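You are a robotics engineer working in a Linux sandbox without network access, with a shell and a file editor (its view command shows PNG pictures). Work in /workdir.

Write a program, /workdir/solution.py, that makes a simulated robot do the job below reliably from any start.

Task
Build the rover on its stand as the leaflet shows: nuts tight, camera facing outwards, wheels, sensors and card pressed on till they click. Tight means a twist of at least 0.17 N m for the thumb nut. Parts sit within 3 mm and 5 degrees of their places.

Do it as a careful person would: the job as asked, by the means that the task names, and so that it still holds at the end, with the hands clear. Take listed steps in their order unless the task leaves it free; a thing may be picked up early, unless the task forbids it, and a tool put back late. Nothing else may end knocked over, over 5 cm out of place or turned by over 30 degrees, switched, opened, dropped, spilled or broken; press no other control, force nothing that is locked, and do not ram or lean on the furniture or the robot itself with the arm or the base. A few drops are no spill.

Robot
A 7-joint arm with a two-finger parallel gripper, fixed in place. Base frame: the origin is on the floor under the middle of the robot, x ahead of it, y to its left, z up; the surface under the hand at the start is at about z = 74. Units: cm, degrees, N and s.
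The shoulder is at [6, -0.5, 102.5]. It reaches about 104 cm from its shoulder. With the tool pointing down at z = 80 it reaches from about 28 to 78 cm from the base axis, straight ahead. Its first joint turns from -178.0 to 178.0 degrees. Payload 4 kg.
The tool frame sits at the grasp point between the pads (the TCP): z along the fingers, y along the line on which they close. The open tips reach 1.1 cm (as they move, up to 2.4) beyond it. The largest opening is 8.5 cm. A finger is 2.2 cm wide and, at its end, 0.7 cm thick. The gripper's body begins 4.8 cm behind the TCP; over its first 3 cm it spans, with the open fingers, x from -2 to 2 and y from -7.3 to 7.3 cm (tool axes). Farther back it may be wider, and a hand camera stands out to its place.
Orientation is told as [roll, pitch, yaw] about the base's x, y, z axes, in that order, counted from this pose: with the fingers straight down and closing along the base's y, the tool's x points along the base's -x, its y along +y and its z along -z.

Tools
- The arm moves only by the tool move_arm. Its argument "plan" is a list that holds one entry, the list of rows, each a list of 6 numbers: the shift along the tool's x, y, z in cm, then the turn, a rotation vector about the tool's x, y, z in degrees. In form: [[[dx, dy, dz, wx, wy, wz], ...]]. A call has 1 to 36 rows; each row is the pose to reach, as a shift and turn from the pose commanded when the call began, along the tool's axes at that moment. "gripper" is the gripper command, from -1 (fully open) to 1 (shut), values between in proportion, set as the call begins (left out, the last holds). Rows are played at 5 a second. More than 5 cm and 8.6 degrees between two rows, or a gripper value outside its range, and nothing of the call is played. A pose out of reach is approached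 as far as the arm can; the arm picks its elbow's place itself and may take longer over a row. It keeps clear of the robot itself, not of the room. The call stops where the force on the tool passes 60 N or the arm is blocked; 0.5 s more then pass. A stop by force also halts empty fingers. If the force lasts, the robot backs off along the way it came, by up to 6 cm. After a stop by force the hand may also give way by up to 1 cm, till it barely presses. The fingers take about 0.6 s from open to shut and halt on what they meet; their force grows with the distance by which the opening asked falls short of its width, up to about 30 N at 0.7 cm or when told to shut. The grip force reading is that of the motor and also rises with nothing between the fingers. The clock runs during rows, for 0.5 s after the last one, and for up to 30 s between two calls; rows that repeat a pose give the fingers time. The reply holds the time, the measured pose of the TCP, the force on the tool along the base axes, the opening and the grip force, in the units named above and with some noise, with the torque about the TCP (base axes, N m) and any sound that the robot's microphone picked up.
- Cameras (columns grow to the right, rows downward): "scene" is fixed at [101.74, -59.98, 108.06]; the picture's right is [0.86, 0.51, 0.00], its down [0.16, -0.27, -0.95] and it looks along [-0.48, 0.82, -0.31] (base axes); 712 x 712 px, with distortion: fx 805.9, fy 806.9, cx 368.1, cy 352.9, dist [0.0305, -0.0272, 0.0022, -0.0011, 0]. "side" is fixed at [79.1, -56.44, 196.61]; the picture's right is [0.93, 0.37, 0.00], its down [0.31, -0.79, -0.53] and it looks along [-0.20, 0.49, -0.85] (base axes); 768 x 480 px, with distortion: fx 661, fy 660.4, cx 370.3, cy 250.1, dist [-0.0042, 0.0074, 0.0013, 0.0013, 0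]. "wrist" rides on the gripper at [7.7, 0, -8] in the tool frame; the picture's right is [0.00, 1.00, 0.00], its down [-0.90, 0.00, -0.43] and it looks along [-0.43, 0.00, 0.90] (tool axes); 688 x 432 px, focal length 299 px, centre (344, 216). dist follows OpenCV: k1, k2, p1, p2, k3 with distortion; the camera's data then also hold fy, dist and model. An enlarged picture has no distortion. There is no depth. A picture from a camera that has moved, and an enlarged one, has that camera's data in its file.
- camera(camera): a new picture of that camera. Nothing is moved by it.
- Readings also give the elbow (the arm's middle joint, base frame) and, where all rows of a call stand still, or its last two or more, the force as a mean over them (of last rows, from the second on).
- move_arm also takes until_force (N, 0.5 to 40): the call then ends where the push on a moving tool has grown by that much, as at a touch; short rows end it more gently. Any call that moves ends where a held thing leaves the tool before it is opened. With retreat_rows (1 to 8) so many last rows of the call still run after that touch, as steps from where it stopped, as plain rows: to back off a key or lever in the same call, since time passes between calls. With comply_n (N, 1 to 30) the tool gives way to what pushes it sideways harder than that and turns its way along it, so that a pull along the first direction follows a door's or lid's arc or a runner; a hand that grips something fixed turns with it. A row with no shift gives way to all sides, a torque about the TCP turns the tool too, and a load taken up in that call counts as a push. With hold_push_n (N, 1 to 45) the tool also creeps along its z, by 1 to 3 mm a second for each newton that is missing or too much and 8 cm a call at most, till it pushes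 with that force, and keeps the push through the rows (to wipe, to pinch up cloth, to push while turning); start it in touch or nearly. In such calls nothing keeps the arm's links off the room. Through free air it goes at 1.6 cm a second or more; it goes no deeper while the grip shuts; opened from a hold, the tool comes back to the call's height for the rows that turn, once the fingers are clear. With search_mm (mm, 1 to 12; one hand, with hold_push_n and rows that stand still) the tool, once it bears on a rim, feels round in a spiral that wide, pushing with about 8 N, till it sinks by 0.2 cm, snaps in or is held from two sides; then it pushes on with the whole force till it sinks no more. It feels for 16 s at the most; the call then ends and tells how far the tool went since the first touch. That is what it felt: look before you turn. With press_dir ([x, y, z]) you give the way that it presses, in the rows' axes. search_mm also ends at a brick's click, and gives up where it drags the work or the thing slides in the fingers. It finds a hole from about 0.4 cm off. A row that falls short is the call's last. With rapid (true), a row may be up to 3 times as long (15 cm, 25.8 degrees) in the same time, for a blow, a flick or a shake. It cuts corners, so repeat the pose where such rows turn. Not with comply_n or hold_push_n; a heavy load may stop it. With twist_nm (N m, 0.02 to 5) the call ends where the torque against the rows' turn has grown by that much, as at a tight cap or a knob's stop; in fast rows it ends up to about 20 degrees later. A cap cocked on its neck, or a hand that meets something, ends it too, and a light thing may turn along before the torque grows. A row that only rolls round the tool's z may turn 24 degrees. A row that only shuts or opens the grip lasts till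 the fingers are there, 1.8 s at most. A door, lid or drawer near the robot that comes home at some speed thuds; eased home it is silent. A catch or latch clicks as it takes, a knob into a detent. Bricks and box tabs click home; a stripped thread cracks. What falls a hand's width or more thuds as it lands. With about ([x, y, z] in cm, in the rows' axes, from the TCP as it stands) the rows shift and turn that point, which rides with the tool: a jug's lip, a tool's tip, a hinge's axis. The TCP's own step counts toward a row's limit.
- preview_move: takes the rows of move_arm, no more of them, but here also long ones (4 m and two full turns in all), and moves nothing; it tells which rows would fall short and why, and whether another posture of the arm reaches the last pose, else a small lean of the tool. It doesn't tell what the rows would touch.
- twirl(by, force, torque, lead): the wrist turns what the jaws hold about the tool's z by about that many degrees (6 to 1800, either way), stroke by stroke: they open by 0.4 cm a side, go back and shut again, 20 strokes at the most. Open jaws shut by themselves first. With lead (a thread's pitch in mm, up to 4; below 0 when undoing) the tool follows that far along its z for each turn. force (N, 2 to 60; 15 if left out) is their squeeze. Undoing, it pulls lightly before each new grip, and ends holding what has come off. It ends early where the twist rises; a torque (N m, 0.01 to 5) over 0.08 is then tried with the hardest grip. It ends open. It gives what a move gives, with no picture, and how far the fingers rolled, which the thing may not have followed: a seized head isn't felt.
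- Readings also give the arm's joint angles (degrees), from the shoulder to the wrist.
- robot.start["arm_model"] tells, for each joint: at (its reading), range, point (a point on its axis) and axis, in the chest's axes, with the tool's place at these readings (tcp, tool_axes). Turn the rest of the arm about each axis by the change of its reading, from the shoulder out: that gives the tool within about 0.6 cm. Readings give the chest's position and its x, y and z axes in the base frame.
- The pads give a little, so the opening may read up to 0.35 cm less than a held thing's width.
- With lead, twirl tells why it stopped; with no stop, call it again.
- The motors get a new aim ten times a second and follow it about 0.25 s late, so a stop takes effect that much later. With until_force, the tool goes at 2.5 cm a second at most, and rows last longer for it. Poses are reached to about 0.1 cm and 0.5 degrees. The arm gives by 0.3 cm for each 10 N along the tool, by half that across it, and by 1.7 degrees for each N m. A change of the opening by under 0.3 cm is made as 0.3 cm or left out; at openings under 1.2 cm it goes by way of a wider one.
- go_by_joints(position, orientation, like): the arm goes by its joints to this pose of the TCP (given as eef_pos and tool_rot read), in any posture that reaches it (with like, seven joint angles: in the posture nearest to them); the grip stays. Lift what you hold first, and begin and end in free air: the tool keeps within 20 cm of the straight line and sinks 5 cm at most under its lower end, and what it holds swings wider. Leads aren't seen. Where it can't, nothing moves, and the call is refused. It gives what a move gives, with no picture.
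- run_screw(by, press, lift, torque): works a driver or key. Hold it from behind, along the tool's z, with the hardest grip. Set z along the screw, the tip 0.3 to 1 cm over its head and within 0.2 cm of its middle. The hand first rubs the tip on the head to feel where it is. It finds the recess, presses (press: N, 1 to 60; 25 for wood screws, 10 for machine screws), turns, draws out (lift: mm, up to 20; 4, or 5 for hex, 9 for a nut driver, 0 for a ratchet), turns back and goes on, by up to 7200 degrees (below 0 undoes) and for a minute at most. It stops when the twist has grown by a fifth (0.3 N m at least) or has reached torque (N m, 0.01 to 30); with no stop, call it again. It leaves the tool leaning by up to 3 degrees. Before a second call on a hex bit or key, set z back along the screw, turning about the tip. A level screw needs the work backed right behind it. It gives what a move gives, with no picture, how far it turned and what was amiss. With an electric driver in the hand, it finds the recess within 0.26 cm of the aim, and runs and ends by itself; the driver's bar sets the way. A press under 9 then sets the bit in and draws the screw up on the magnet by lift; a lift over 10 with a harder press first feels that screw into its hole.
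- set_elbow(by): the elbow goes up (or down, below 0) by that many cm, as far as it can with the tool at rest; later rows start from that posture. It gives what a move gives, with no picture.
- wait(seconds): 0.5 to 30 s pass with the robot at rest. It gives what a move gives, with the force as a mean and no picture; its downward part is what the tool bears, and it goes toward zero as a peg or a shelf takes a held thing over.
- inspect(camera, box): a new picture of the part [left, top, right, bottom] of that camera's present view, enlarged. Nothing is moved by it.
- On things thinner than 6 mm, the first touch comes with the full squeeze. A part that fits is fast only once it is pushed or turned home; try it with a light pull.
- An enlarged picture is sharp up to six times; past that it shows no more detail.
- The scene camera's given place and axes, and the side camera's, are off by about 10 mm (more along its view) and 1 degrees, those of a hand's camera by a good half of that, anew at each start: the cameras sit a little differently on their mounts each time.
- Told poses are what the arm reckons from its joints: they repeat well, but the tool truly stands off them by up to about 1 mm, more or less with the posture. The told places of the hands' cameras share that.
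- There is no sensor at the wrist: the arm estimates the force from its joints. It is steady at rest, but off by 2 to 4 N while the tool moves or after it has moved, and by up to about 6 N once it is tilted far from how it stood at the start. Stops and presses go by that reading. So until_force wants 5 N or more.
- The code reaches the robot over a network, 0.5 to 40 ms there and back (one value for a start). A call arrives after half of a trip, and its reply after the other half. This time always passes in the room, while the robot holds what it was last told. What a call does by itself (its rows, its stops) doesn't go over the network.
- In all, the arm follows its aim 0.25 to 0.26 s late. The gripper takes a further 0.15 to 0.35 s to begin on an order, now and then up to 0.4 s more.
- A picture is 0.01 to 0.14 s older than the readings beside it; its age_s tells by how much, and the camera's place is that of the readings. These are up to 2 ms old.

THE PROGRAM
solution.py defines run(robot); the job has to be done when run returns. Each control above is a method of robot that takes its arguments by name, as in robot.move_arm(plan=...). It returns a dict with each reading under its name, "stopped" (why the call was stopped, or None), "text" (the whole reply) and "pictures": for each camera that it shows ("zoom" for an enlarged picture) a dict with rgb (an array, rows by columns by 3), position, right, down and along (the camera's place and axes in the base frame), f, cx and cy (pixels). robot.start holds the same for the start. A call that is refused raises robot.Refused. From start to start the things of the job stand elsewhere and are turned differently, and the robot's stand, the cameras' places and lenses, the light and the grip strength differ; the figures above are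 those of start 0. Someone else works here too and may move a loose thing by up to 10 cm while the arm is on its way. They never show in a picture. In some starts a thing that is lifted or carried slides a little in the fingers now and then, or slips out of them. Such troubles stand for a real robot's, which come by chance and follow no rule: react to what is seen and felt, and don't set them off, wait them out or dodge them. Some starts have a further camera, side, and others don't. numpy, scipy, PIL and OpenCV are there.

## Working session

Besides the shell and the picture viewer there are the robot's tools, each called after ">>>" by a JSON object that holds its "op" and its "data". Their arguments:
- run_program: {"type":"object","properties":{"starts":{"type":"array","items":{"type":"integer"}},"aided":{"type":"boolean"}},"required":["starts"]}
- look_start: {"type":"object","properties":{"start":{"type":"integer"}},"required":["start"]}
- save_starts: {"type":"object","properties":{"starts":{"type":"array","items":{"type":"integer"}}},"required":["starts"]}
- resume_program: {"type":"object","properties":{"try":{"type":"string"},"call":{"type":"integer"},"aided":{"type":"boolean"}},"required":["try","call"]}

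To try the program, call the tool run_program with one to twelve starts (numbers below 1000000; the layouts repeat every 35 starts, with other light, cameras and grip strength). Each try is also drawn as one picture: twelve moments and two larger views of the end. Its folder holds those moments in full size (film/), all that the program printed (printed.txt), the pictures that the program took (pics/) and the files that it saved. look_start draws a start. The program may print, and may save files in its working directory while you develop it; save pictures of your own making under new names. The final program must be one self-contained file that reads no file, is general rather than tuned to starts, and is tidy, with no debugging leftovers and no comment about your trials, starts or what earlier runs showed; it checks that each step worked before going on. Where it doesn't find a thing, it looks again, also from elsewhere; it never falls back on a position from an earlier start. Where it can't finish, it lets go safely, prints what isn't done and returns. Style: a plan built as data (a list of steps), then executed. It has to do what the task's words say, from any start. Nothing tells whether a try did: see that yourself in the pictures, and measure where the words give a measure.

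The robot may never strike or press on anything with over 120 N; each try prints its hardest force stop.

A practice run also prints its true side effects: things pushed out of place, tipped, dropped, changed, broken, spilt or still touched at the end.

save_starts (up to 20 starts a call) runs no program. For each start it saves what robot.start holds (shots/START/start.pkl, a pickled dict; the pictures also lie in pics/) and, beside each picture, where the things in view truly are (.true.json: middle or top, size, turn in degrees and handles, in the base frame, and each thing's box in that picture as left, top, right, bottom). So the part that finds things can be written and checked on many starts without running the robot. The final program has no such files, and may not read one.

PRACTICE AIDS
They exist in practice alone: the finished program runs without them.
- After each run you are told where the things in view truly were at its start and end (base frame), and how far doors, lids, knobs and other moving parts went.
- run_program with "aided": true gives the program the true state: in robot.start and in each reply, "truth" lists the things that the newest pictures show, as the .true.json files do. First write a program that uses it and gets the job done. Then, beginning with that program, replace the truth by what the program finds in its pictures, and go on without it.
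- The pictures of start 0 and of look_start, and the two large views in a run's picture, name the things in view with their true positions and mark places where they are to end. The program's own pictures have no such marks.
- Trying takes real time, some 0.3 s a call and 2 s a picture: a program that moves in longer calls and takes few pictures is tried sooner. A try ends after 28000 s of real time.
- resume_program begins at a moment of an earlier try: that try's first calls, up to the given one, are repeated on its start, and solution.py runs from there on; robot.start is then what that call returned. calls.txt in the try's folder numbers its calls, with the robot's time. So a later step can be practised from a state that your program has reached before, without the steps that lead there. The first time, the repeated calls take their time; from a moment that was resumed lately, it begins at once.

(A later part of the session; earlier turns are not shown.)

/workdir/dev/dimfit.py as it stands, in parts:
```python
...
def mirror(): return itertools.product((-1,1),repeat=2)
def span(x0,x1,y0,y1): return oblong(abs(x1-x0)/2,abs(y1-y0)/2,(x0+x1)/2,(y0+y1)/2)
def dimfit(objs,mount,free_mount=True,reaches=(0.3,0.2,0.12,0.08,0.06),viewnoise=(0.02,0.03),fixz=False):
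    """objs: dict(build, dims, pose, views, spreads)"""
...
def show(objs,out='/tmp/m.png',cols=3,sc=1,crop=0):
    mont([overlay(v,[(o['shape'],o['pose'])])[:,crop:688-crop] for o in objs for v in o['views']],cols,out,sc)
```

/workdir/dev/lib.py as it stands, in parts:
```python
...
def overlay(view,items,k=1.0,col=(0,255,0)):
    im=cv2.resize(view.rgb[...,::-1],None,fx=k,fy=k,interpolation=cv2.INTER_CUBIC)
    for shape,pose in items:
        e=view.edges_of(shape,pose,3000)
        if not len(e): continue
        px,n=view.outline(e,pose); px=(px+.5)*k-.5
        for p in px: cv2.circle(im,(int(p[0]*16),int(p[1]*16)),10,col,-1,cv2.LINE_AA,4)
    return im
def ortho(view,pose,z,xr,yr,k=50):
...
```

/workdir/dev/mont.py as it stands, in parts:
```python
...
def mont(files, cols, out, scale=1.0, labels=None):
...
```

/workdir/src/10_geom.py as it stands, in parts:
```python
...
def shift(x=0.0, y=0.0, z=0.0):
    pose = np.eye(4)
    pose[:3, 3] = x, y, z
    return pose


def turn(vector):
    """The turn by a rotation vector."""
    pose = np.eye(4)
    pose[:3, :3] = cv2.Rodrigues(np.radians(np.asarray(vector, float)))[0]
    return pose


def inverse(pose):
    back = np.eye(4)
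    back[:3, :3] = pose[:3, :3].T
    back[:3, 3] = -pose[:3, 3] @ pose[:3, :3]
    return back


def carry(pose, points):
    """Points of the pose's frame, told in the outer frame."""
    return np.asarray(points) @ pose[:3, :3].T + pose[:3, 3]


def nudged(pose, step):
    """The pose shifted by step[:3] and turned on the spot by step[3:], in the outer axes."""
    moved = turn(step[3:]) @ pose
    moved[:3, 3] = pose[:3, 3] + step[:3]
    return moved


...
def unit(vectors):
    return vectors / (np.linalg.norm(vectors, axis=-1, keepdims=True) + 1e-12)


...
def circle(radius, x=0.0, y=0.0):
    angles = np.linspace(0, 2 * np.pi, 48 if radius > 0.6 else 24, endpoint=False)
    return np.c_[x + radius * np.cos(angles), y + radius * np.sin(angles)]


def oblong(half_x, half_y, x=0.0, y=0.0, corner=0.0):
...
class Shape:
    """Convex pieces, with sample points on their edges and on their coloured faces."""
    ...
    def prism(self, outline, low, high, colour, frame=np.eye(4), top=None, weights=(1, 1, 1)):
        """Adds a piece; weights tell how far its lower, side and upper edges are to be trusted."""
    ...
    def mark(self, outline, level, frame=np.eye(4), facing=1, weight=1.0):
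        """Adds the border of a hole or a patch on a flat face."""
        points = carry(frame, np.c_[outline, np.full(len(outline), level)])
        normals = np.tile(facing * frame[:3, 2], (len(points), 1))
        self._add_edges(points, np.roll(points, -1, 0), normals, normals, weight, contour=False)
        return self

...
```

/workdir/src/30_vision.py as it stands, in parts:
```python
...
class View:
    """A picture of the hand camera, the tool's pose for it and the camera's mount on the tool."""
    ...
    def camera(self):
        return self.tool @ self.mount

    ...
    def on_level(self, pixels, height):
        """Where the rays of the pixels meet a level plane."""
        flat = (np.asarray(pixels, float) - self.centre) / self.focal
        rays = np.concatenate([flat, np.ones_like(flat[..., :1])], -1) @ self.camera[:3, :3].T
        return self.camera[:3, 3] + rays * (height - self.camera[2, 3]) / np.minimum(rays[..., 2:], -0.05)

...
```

View /tmp/m.png

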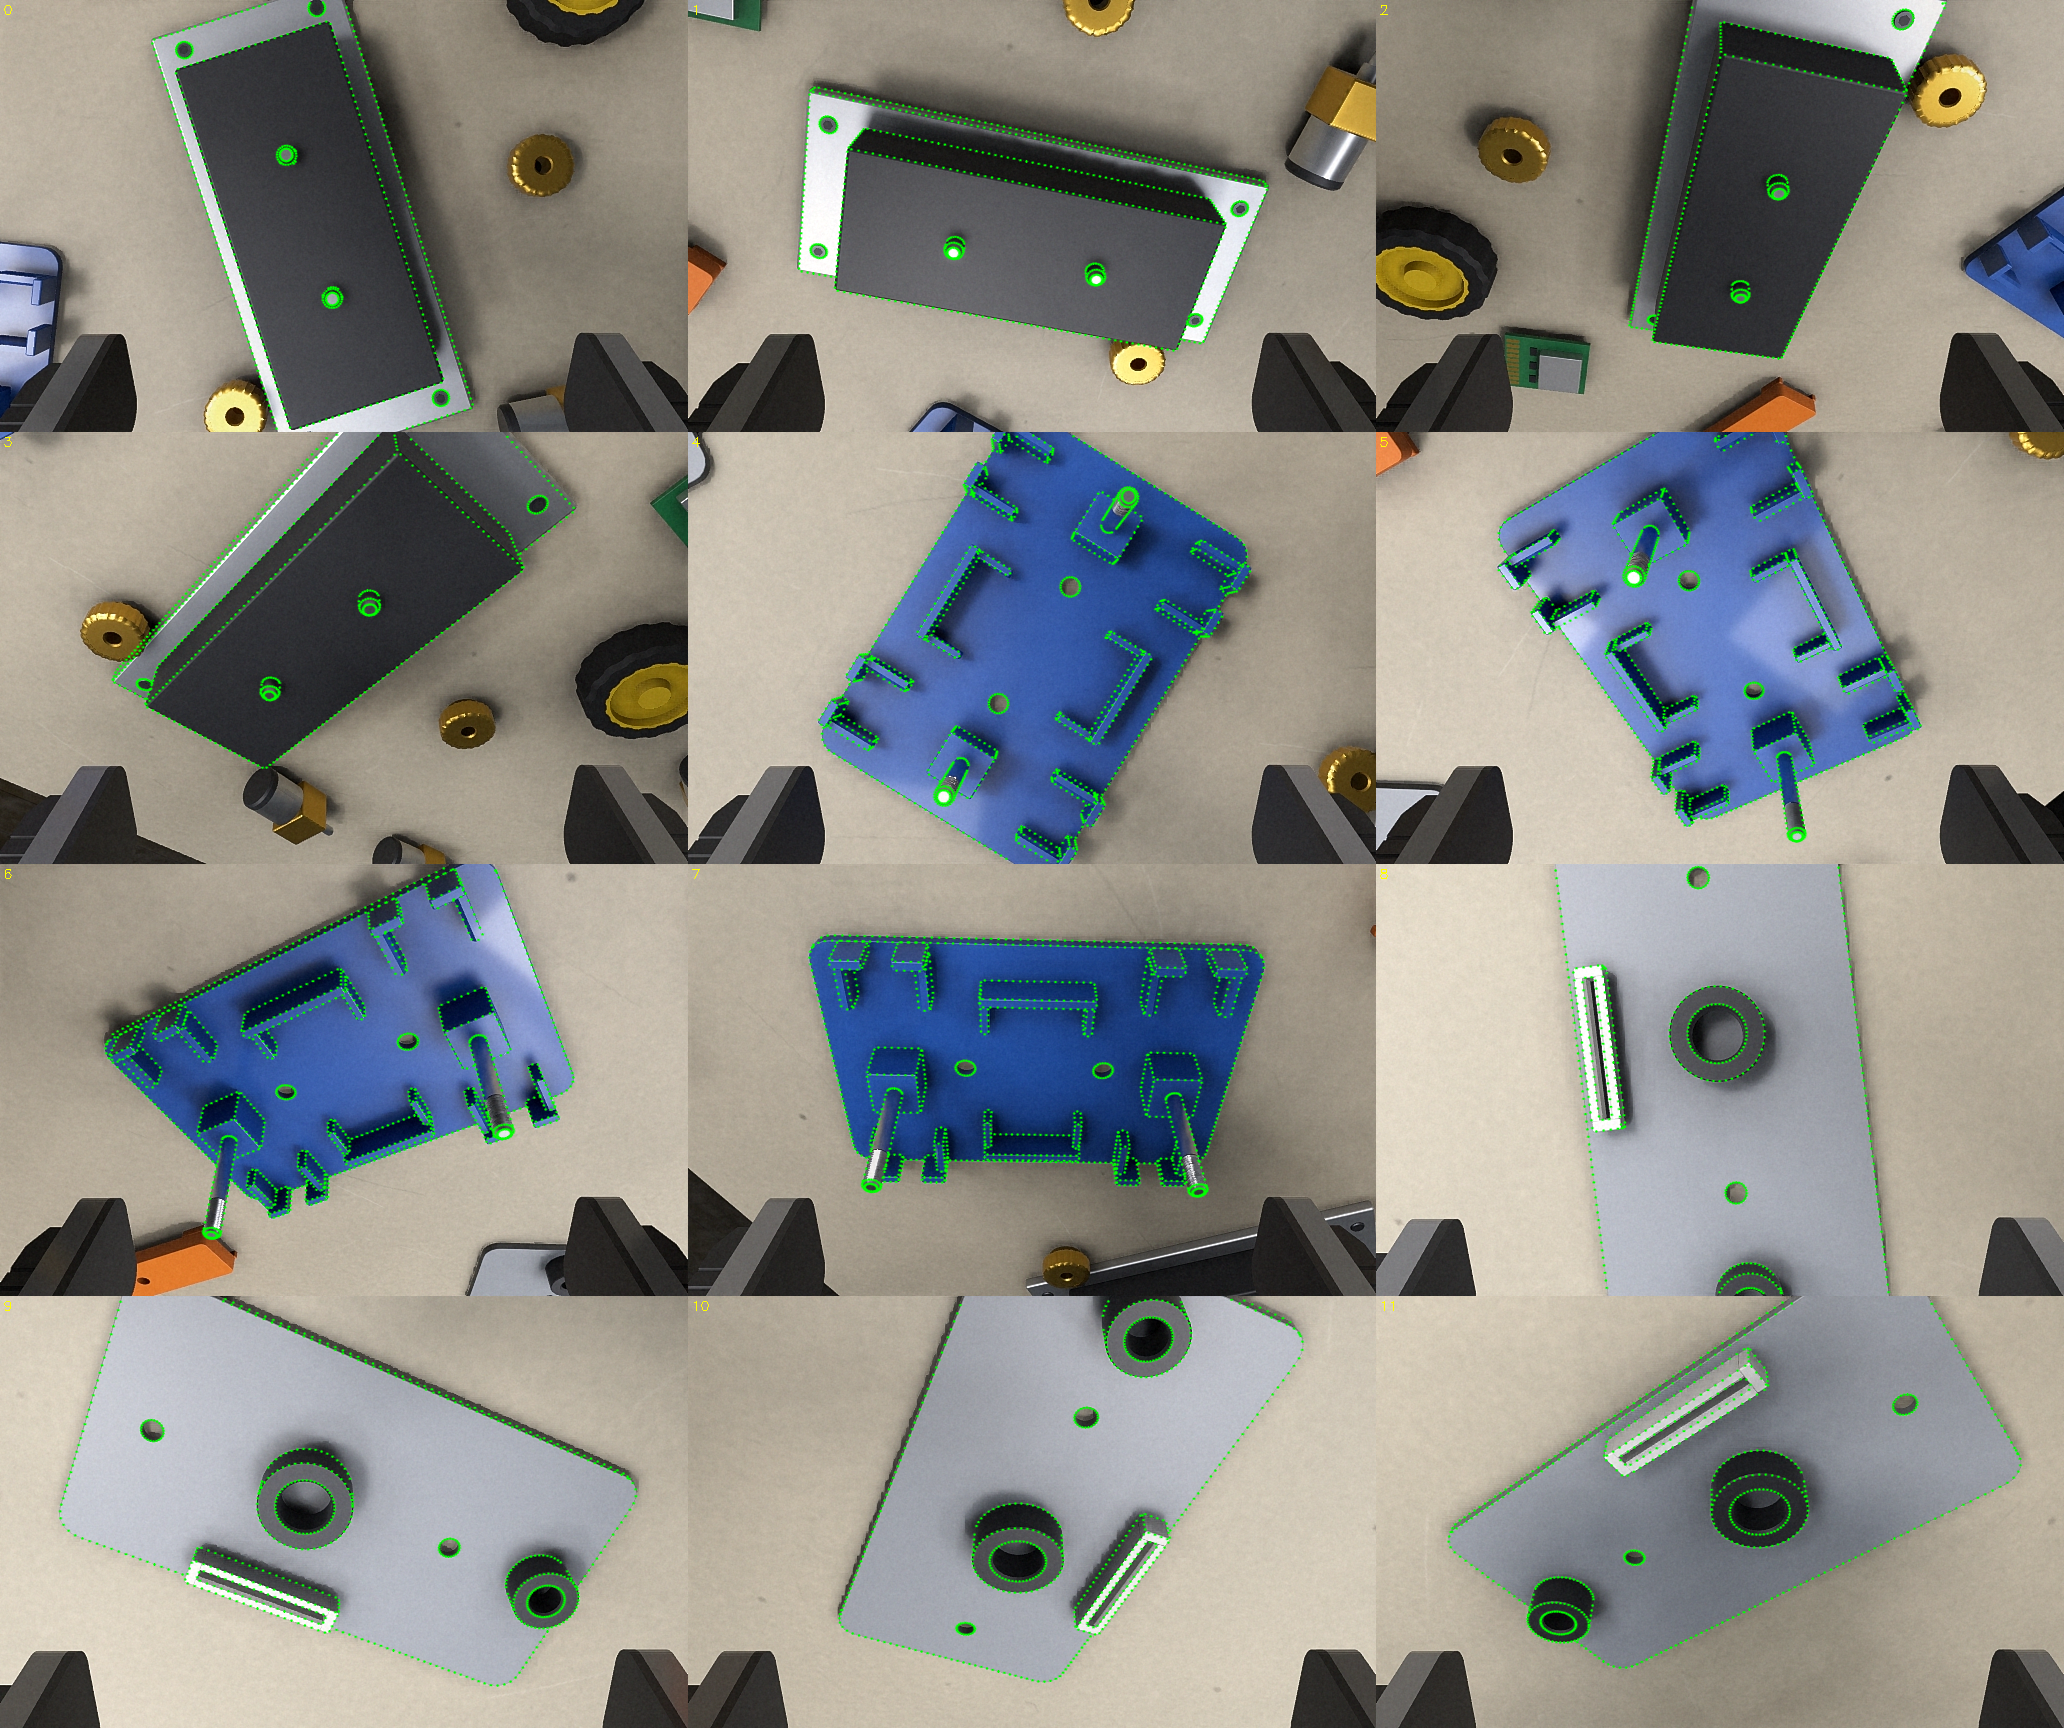

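```bash
cd /workdir/dev; cat > m3.py <<'E'
from dimfit import *
L=pickle.load(open('../runs/006_start0/log.pkl','rb'))
m=np.array([ 0.142,-0.16,-0.266,-0.345,-0.231,-0.003])
V=lambda *ii:[View(L[i][1],nudged(TOLD_MOUNT,m)) for i in ii]
def px(i,u,v,first): # from montage coordinates
    r,c=divmod(i-first,5); return np.array([(u-390*c)/.8+100,(v-346*r)/.8])
def tri(first,*ob):
    rays=[]
    for i,u,w in ob:
        v=V(i)[0]; rays.append((v.camera[:3,3],unit(v.camera[:3,:3]@np.r_[(px(i,u,w,first)-v.centre)/v.focal,1])))
    A=sum(np.eye(3)-np.outer(d,d) for o,d in rays); b=sum((np.eye(3)-np.outer(d,d))@o for o,d in rays); return np.linalg.solve(A,b)
if __name__=='__main__':
  c=[tri(20,(24,1657,95),(28,1269,447),(26,676,437)),tri(20,(24,1853,28),(28,1454,393),(26,449,435)),tri(20,(24,1924,232),(28,1538,571),(26,468,588)),tri(20,(24,1729,299),(28,1335,638),(26,658,590))]
  print(np.array(c))
  c=[tri(20,(24,1657,95),(28,1269,447),(26,658,590)),tri(20,(24,1853,28),(28,1454,393),(26,468,588)),tri(20,(24,1924,232),(28,1538,571),(26,449,435)),tri(20,(24,1729,299),(28,1335,638),(26,676,437))]
  print(np.array(c))
  print('cam top',tri(20,(29,1785,437),(30,122,887),(31,556,948),(32,1076,870)),'lens',tri(20,(29,1853,412),(30,90,808),(31,492,920)))
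  print('lidar peg',tri(20,(34,1833,897),(35,240,1165),(36,534,1186),(38,1436,1233)),'top',tri(20,(34,1728,765),(37,995,1115)))
  print('rest',tri(20,(39,1649,1271),(40,249,1645),(41,714,1560),(42,873,1497)),tri(20,(39,1771,1169),(40,157,1562),(41,565,1599),(42,1020,1571)))
E
python3 m3.py
```

```text
[[61.823 30.105 70.391]
 [65.781 26.356 70.055]
 [60.802 23.739 77.714]
 [58.481 26.121 77.634]]
[[61.478 29.375 74.662]
 [64.409 26.402 74.68 ]
 [61.333 23.313 74.643]
 [58.393 26.283 74.599]]
cam top [ 72.836 -13.958  77.112] lens [ 73.026 -15.505  76.347]
lidar peg [78.452  7.437 76.481] top [81.31  10.126 76.317]
rest [70.382 10.189 75.527] [74.687  5.849 75.718]
```

```bash
cd /workdir/dev; cat > m4.py <<'E'
from m3 import *
def battery(a,b,h,bx,bw):
    s=Shape(.15).prism(oblong(a,b,corner=.2),0,h,0,weights=(.3,1,1))
    for k in (-1,1): s.prism(oblong(bw,b+.03,k*bx),0,h+.05,0,weights=(0,1,1))
    return s
def clamp(a,b,cr,z0,hr,fx,fy):
    s=Shape(.15).prism(oblong(a,b,corner=cr),z0,1.2,0).mark(circle(hr),1.2)
    for i,j in mirror(): s.prism(span(i*fx,i*a,j*1.15,j*fy),0,z0,0)
    return s
def nut(r,z0,z1,rc,hr,top):
    return Shape(.08).prism(circle(rc),0,z0,0).prism(circle(r),z0,z1,0).mark(circle(hr),top)
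def motor(g,gx,rc,c1,c2,rk,k1,rs,s1):
    s=Shape(.1).prism(oblong(gx,g),1.1-g,1.1+g,0,weights=(.3,1,1))
    s.prism(circle(rc,0,1.1),c1,-gx,0,ALONG_X).prism(circle(rc,0,1.1),c2,c1,0,ALONG_X,weights=(1,1,0))
    return s.prism(circle(rk,0,1.1),gx,k1,0,ALONG_X).prism(circle(rs,0,1.1),k1,s1,0,ALONG_X)
def spacer(r,h,hr,top): return Shape(.08).prism(circle(r),0,h,0).mark(circle(hr),top)
def wheel(r,z0,z1,ry,top,rh,zh,ri): return Shape(.15).prism(circle(r),z0,z1,0).mark(circle(ry),top).mark(circle(ri),top).mark(circle(rh),zh)
def card(a,b,z0,z1,s0,s1,sb,sz,g0,g1,gp,gw,k0,k1,kp,kw,kz):
    s=Shape(.1).prism(oblong(a,b),z0,z1,0).prism(span(s0,s1,-sb,sb),z1,sz,0,weights=(.3,.3,1))
    for k in range(10): s.mark(span(g0,g1,(k-4.5)*gp-gw,(k-4.5)*gp+gw),z1)
    for k in (-1,0,1): s.mark(span(k0,k1,k*kp-kw,k*kp+kw),kz)
    return s
def camera(a,b,z0,z1,lr,lz,lx):
    return Shape(.1).prism(oblong(a,b,corner=.25),z0,z1,0).prism(circle(.45),0,z0,0).prism(circle(lr,0,lz),a,lx,0,ALONG_X)
def lidar(rp,r0,z0,z1,r1,z2,r2,z3):
    return Shape(.1).prism(circle(rp),0,z0,0).prism(circle(r0),z0,z1,0).prism(circle(r1),z1,z2,0).prism(circle(r2),z2,z3,0)
def rest(x0,x1,b,t,r1,i1,z1,kx,r2,i2,z2,lx,lw,lb,lz):
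    s=Shape(.2).prism(span(x0,x1,-b,b),0,t,0,weights=(.2,1,1)).prism(circle(r1),t,z1,0).mark(circle(i1),z1).prism(circle(r2,kx),t,z2,0).mark(circle(i2,kx),z2)
    return s.prism(oblong(lw,lb,lx),t,lz,0)
P=lambda x,y,a:shift(x+.04,y+.06,74.0)@turn(Z*a)
S=(3,3,.001,.001,.001,30)
objs=[dict(build=battery,dims=dict(a=3.55,b=1.58,h=2.12,bx=2.5,bw=.15),pose=P(14.5,30.8,135),views=V(0,1,2,3),spreads=S),
dict(build=clamp,dims=dict(a=4.8,b=1.4,cr=.3,z0=.3,hr=.35,fx=3.3,fy=1.45),pose=P(44,45.9,19),views=V(4,5,6,7),spreads=S),
dict(build=nut,dims=dict(r=1.2,z0=.35,z1=1.2,rc=.9,hr=.35,top=1.3),pose=P(38.4,21.7,0),views=V(8,9,10,11),spreads=S),
dict(build=motor,dims=dict(g=1.08,gx=.88,rc=1.05,c1=-2.8,c2=-3.2,rk=.38,k1=1.5,rs=.25,s1=2.4),pose=P(51,3.1,-41)@shift(.4),views=V(12,13,14,15),spreads=S),
dict(build=spacer,dims=dict(r=.9,h=1.77,hr=.36,top=1.8),pose=P(60.4,5.3,0),views=V(16,17,18,19),spreads=S),
dict(build=wheel,dims=dict(r=2.75,z0=.2,z1=1.6,ry=1.95,top=1.8,rh=.65,zh=1.8,ri=1.75),pose=P(60.3,17.8,0),views=V(20,21,22,23),spreads=S),
dict(build=card,dims=dict(a=2.1,b=2.2,z0=.4,z1=.62,s0=-1.8,s1=.3,sb=1.5,sz=1.0,g0=1.4,g1=2.0,gp=.4,gw=.13,k0=.4,k1=.8,kp=1.2,kw=.3,kz=.7),pose=P(61.36,26.28,-45.2),views=V(24,25,26,27),spreads=(3,3,.001,3,3,30)),
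dict(build=camera,dims=dict(a=.78,b=1.68,z0=1.25,z1=3.35,lr=.65,lz=2.3,lx=1.3),pose=P(72.8,-14.15,-81),views=V(29,30,31,32),spreads=S),
dict(build=lidar,dims=dict(rp=.75,r0=2.1,z0=1.1,z1=2.3,r1=1.8,z2=3.4,r2=1.9,z3=4.0),pose=shift(78.45,7.44,76.48)@turn(Z*43.3)@turn(Y*97),views=V(34,35,37,38),spreads=FREE),
dict(build=rest,dims=dict(x0=-2,x1=11.8,b=2.4,t=.4,r1=1.45,i1=.92,z1=1.6,kx=6.1,r2=1.05,i2=.6,z2=1.6,lx=10.7,lw=.45,lb=2.1,lz=1.3),pose=P(70.35,10.13,-45.2),views=V(39,40,42,43),spreads=S)]
if __name__=='__main__':
  dimfit(objs,m,False,reaches=(.3,.25,.2,.15,.1,.08,.06),viewnoise=(.01,.01))
  show(objs[:5],cols=4,crop=100,sc=.85); show(objs[5:],'/tmp/m2.png',cols=4,crop=100,sc=.85)
E
time python3 m4.py
```

```text
battery [14.561 30.915 74.002] 134.98 [-0. -0.  1.] a=3.524 b=1.623 h=2.130 bx=2.409 bw=0.128 [0.45, 0.61, 0.68, 0.73]
clamp [44.089 46.014 73.998] 18.75 [-0.  0.  1.] a=4.805 b=1.448 cr=0.299 z0=0.419 hr=0.338 fx=3.325 fy=1.413 [0.89, 0.79, 0.83, 0.82]
nut [38.451 21.849 74.   ] 0.26 [-0. -0.  1.] r=1.243 z0=0.463 z1=1.218 rc=0.880 hr=0.326 top=1.218 [0.7, 0.61, 0.73, 0.69]
motor [51.35   3.03  73.993] -41.56 [0. 0. 1.] g=1.068 gx=0.883 rc=1.106 c1=-2.696 c2=-3.099 rk=0.403 k1=1.461 rs=0.252 s1=2.417 [0.68, 0.7, 0.77, 0.71]
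spacer [60.498  5.371 74.007] 5.51 [-0.  0.  1.] r=0.905 h=1.754 hr=0.336 top=1.735 [0.81, 0.8, 0.81, 0.81]
wheel [60.405 17.889 74.   ] 0.66 [-0. -0.  1.] r=2.808 z0=0.186 z1=1.599 ry=1.969 top=1.754 rh=0.657 zh=1.802 ri=1.798 [0.69, 0.65, 0.69, 0.71]
card [61.415 26.364 74.   ] -44.88 [ 0.004 -0.002  1.   ] a=2.094 b=2.195 z0=0.446 z1=0.665 s0=-1.805 s1=0.295 sb=1.500 sz=1.077 g0=1.391 g1=2.015 gp=0.402 gw=0.132 k0=0.317 k1=0.863 kp=1.203 kw=0.313 kz=0.702 [0.89, 0.85, 0.87, 0.87]
camera [ 72.818 -13.961  74.   ] -79.86 [-0.  0.  1.] a=0.910 b=1.785 z0=1.319 z1=3.090 lr=0.737 lz=2.219 lx=1.417 [0.73, 0.68, 0.64, 0.7]
lidar [78.39   7.372 76.449] -123.2 [ 0.711  0.693 -0.122] rp=0.788 r0=2.096 z0=1.060 z1=2.374 r1=1.999 z2=3.365 r2=1.999 z3=3.875 [0.68, 0.72, 0.54, 0.7]
rest [70.43 10.1  74.  ] -45.16 [0. 0. 1.] x0=-2.394 x1=11.775 b=2.387 t=0.463 r1=1.492 i1=0.945 z1=1.766 kx=6.020 r2=1.092 i2=0.600 z2=1.769 lx=10.646 lw=0.364 lb=1.975 lz=1.087 [0.61, 0.55, 0.64, 0.6]
mount [ 0.142 -0.16  -0.266 -0.345 -0.231 -0.003] view noise [0.009 0.007 0.005 0.001 0.001 0.   ]
real	0m17.786s
user	0m17.295s
sys	0m0.561s
```

View /tmp/m2.png

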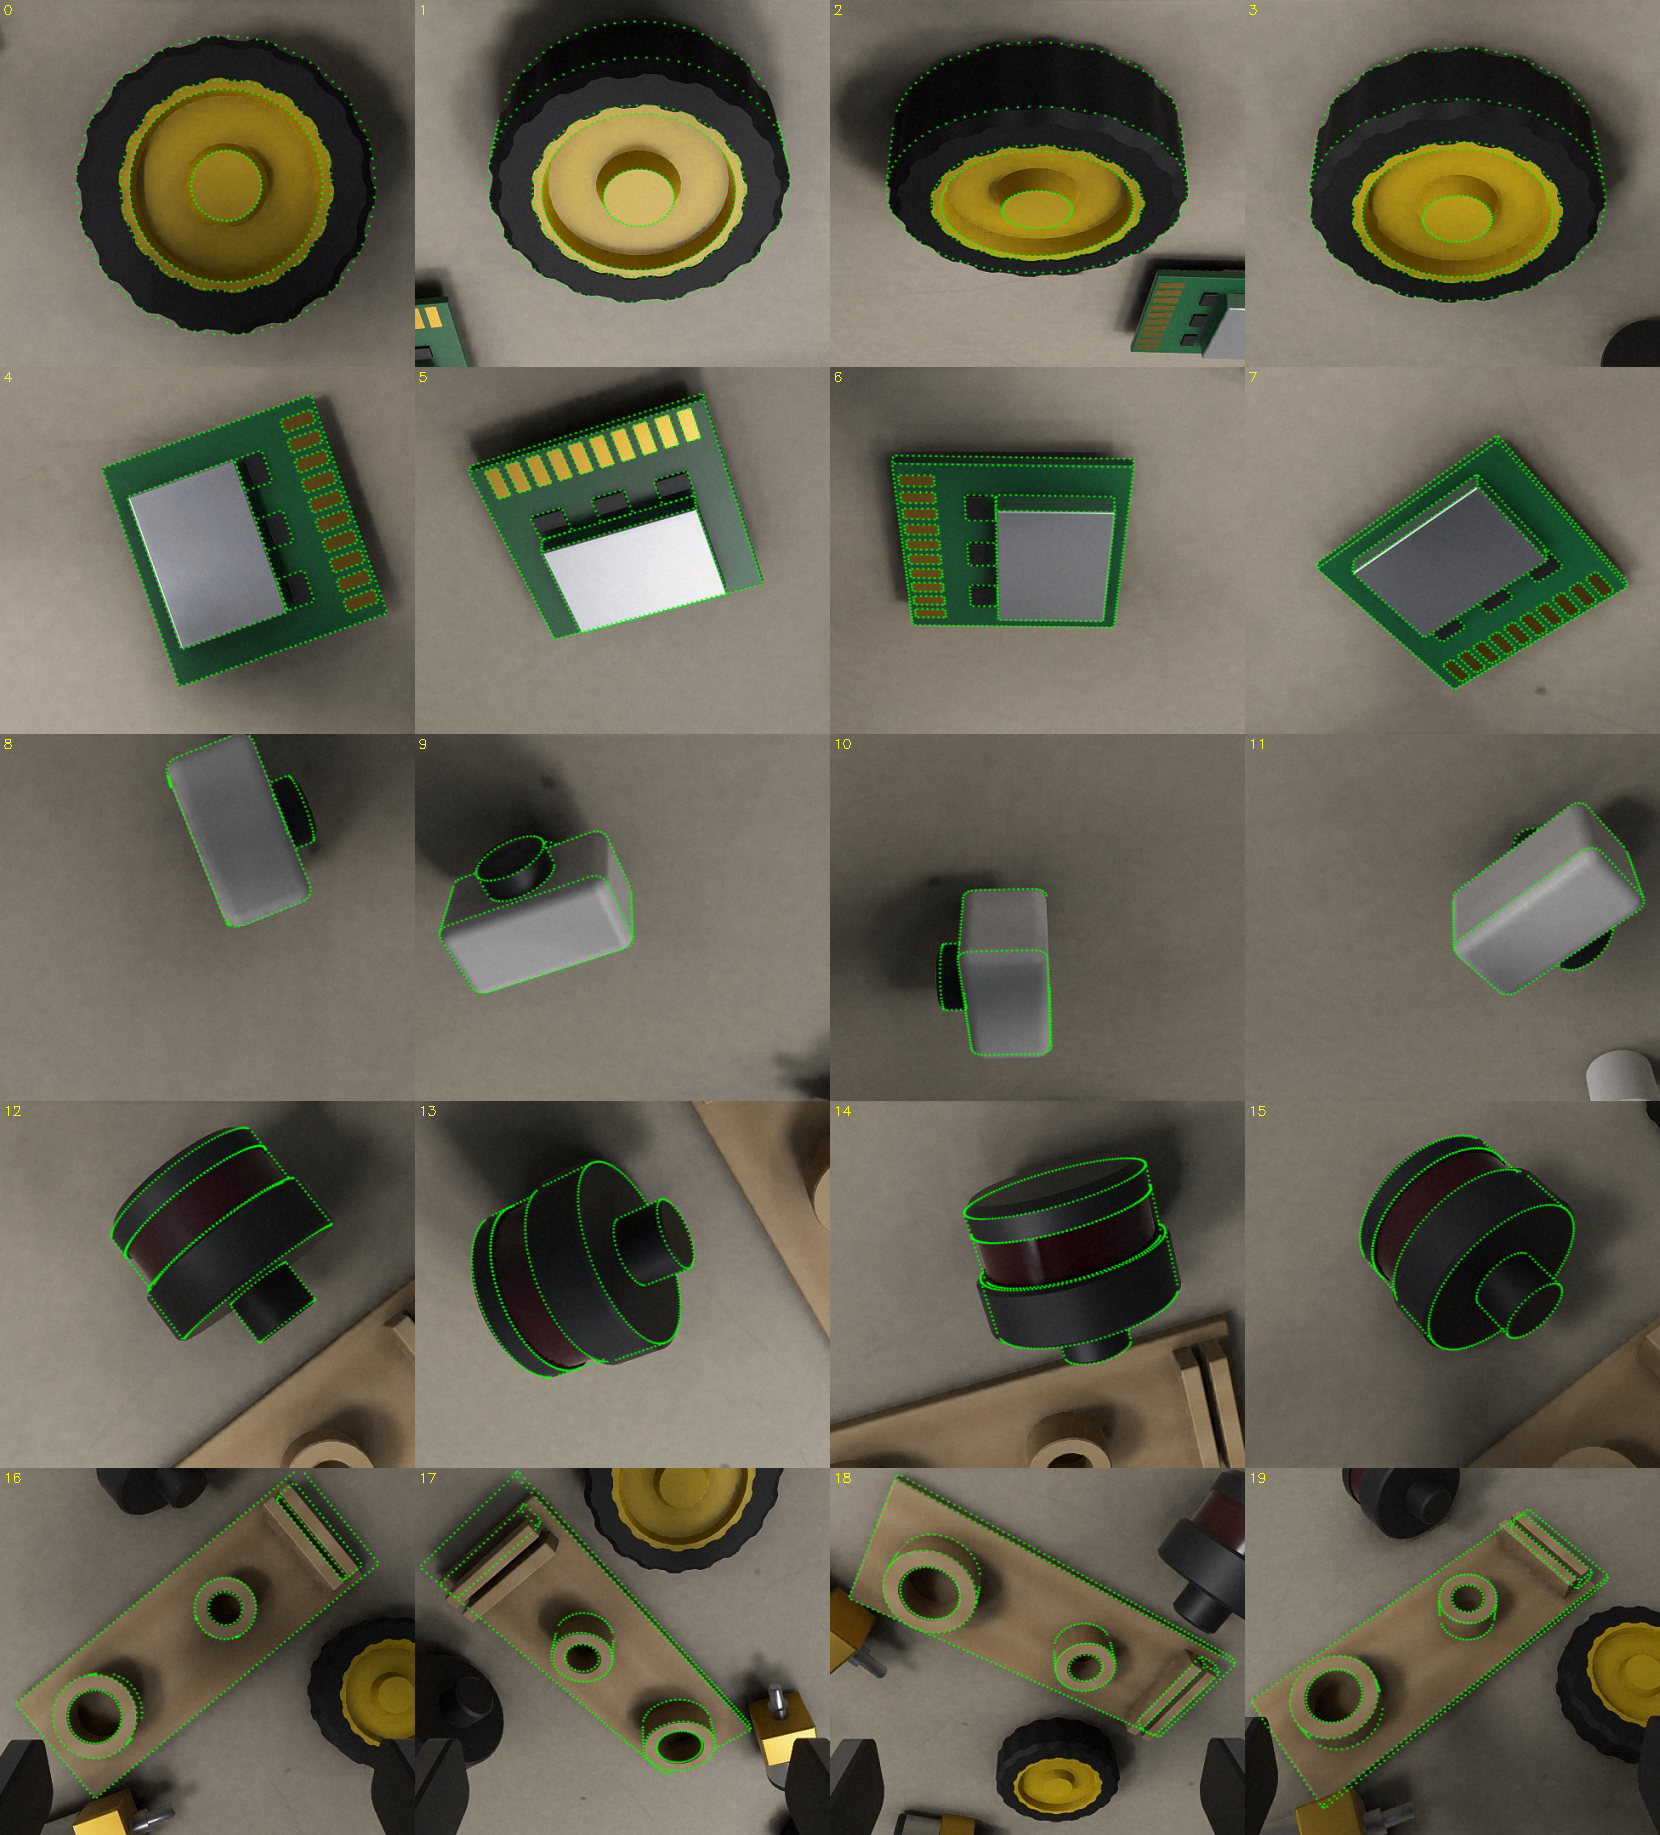

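```bash
cd /workdir/dev; cat > m5.py <<'E'
from m4 import *
o=objs[-1]; o['dims'].update(x0=-2.4,x1=11.0,t=.5,z1=1.77,z2=1.77,lx=10.0,lw=.55,lb=2.1,lz=1.4)
exec(open('m2.py').read().split('def stand')[1].split('def chassis')[0].join(['def stand','']))
L5=pickle.load(open('../runs/005_start0/log.pkl','rb'))
o2=dict(build=stand,dims=dict(px=9.2,py=4,pz=.4,bx=7,by=3,bz=3,pin=2.7,pr=.35,pt=.22,ph=3.6,pc=3.45,sx=8.3,sy=2.8,sr=.33,sz=.6),pose=shift(46.588,22.59,74.0)@turn(Z*44.88),views=[View(L5[i][1],nudged(TOLD_MOUNT,m)) for i in (1,3,5,7)],spreads=S)
dimfit([o,o2],m,False,reaches=(.2,.15,.1,.08,.06),viewnoise=(.01,.01))
ims=[overlay(v,[(q['shape'],q['pose'])]) for q in (o,o2) for v in q['views'][1:2]]
ims+=[L[i][1]['rgb'][...,::-1].copy() for i in (59,60,61,62)]+[(255*(L[i][1]['rgb'][...,::-1]/255)**.6).astype(np.uint8) for i in (53,56,58)]
mont(ims,3,'/tmp/m.png')
E
python3 m5.py
```

```text
rest [70.429 10.099 74.   ] -45.15 [0. 0. 1.] x0=-2.393 x1=11.061 b=2.386 t=0.466 r1=1.492 i1=0.946 z1=1.766 kx=6.020 r2=1.091 i2=0.600 z2=1.770 lx=9.938 lw=0.497 lb=1.990 lz=1.580 [0.62, 0.61, 0.66, 0.62]
stand [46.592 22.588 74.   ] 44.88 [-0.  0.  1.] px=9.100 py=3.971 pz=0.602 bx=6.965 by=2.972 bz=2.978 pin=2.705 pr=0.344 pt=0.229 ph=3.620 pc=3.450 sx=8.316 sy=2.808 sr=0.337 sz=0.639 [0.81, 0.64, 0.75, 0.68]
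mount [ 0.142 -0.16  -0.266 -0.345 -0.231 -0.003] view noise [0.006 0.003 0.002 0.001 0.001 0.   ]
```

View /tmp/m.png

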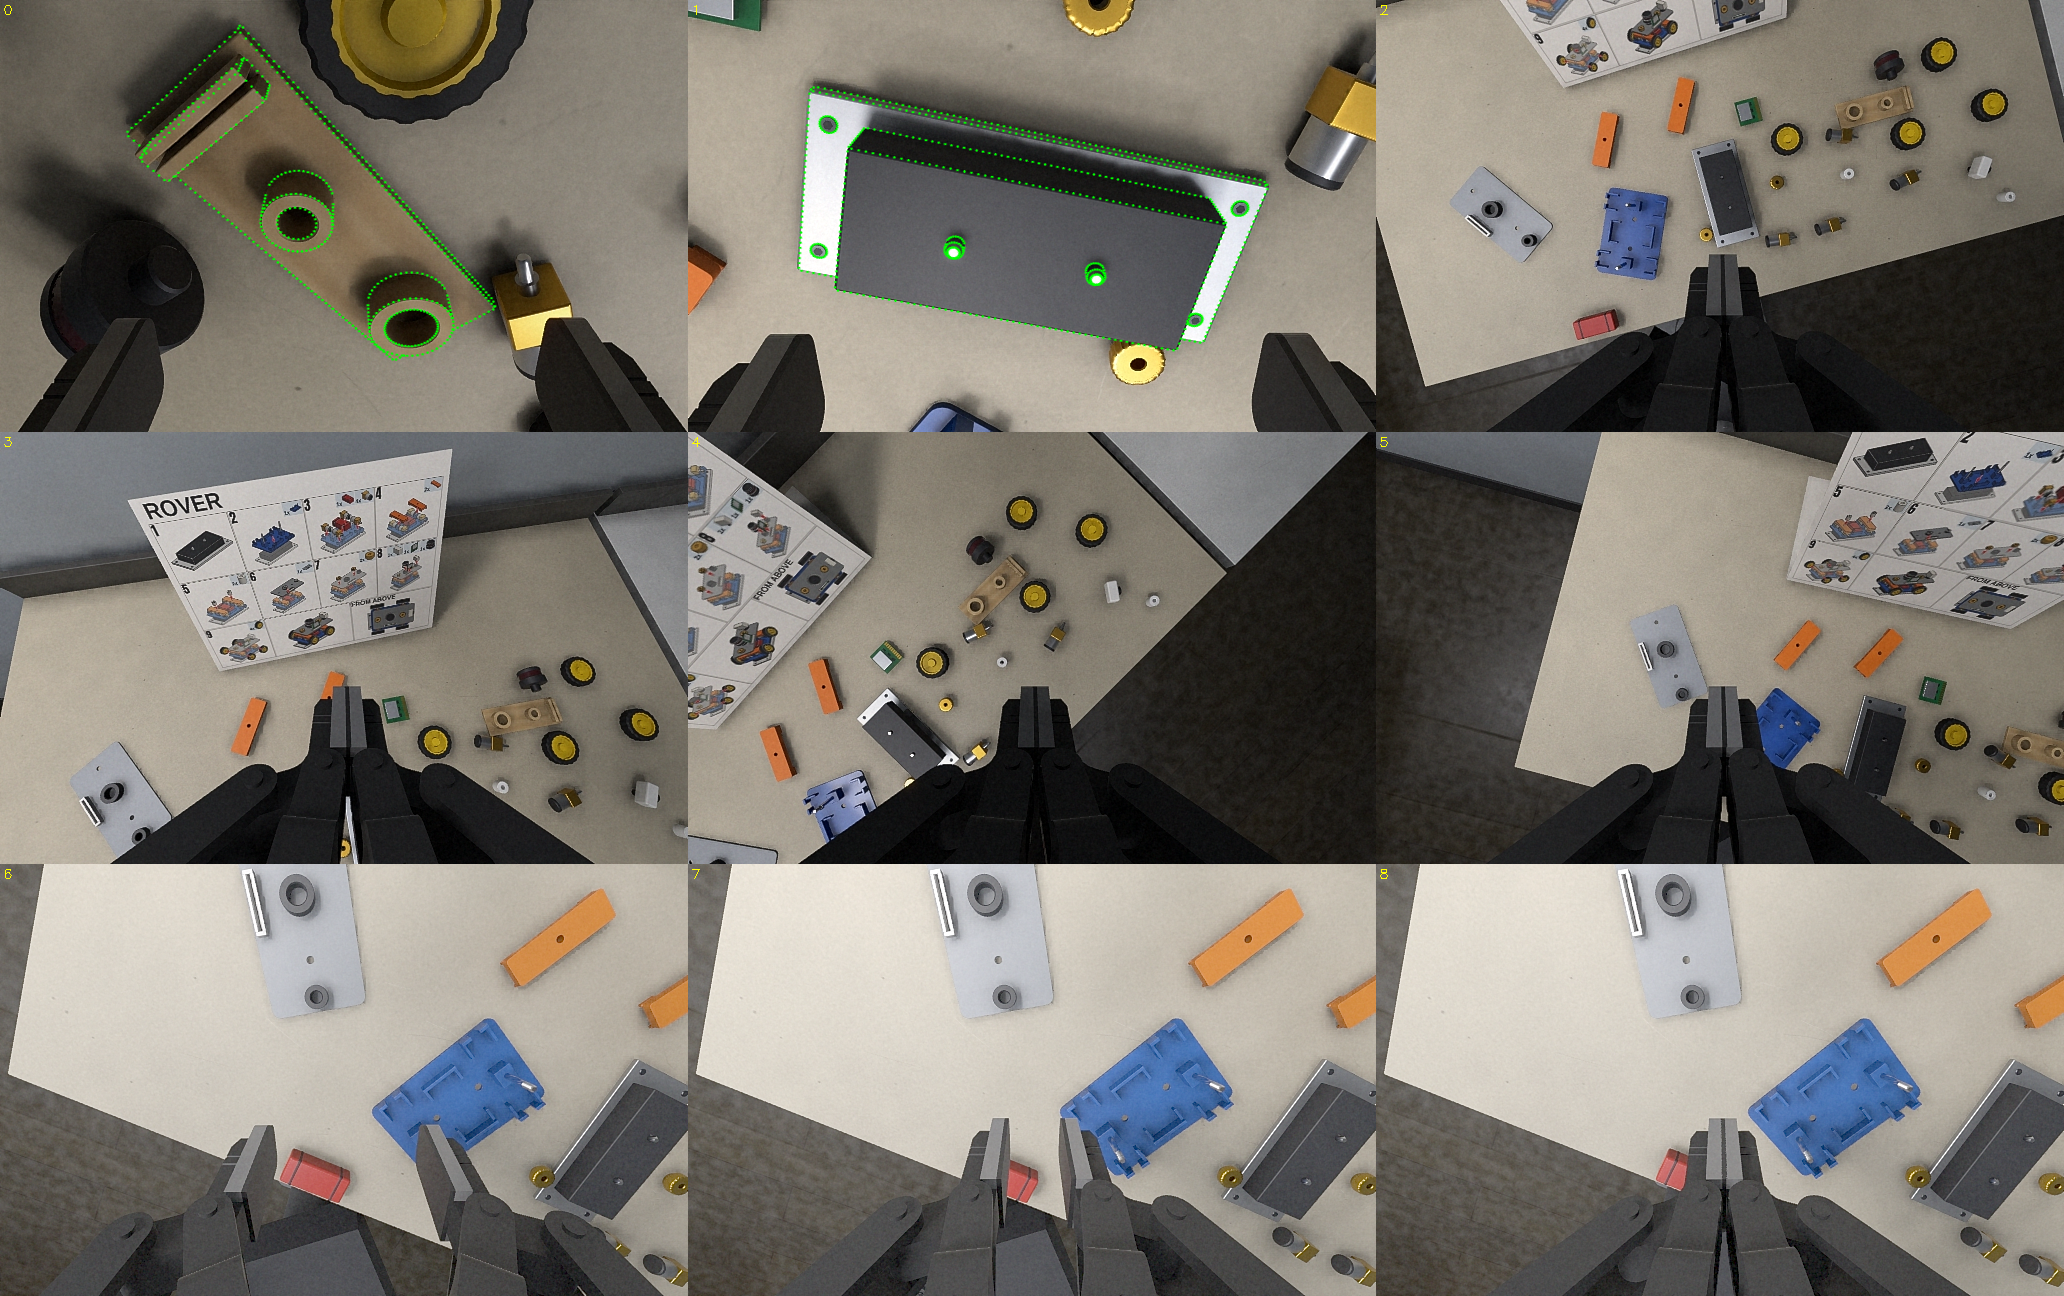

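```bash
cd /workdir/dev; cat > m6.py <<'E'
from m3 import *
st=shift(46.592,22.588,74.0)@turn(Z*44.88); b=inverse(st)
v2,v3,v4,v5=V(59,60,61,62)
print('leaf bottom',carry(b,v2.on_level([[190,87],[410,18]],74)),carry(b,v3.on_level([[221,239],[433,195]],74)),carry(b,v4.on_level([[183,124],[22,297]],74)),carry(b,v5.on_level([[417,150],[635,197],[411,147],[433,45]],74)))
print('table',carry(b,v2.on_level([[50,386]],74)),carry(b,v4.on_level([[538,141]],74)),carry(b,v3.on_level([[24,166],[588,86]],74)))
for p in ([128,68],[452,17]):
  print([carry(b,v3.on_level(p,z)).round(1) for z in (98,100,102,104)])
print('robot',carry(b,[6,0,102.5]))
# fingers: pad side face is the plane x=1.1 of the tool
ims=[]
for i in (51,53,55,56,58):
    v=V(i)[0]; v.rgb=(255*(v.rgb/255)**.5).astype(np.uint8)
    ims.append(ortho(v,v.tool@ALONG_X,1.1,(-6,6),(-3,3),55)); print(L[i][2]['grip_width'])
mont(ims,2,'/tmp/m.png')
E
python3 m6.py
```

```text
leaf bottom [[ 26.096  22.975   0.   ]
 [ 27.835 -18.853   0.   ]] [[ 25.91   23.16    0.   ]
 [ 27.773 -19.152   0.   ]] [[ 28.255 -18.668   0.   ]
 [ 26.977  24.653   0.   ]] [[ 25.696  21.82    0.   ]
 [ 27.735 -19.319   0.   ]
 [ 25.941  23.025   0.   ]
 [ 44.914  23.946   0.   ]]
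table [[-19.977  62.388   0.   ]] [[-19.834 -62.231   0.   ]] [[ 48.596  62.495   0.   ]
 [ 48.238 -62.288   0.   ]]
[array([43.8, 25.7, 24. ]), array([41.5, 24.3, 26. ]), array([39.2, 22.8, 28. ]), array([36.9, 21.4, 30. ])]
[array([ 45.7, -19.9,  24. ]), array([ 43.3, -18.4,  26. ]), array([ 40.8, -16.9,  28. ]), array([ 38.4, -15.5,  30. ])]
robot [-44.702  12.637  28.5  ]
8.51
5.91
3.44
2.13
0.0
```

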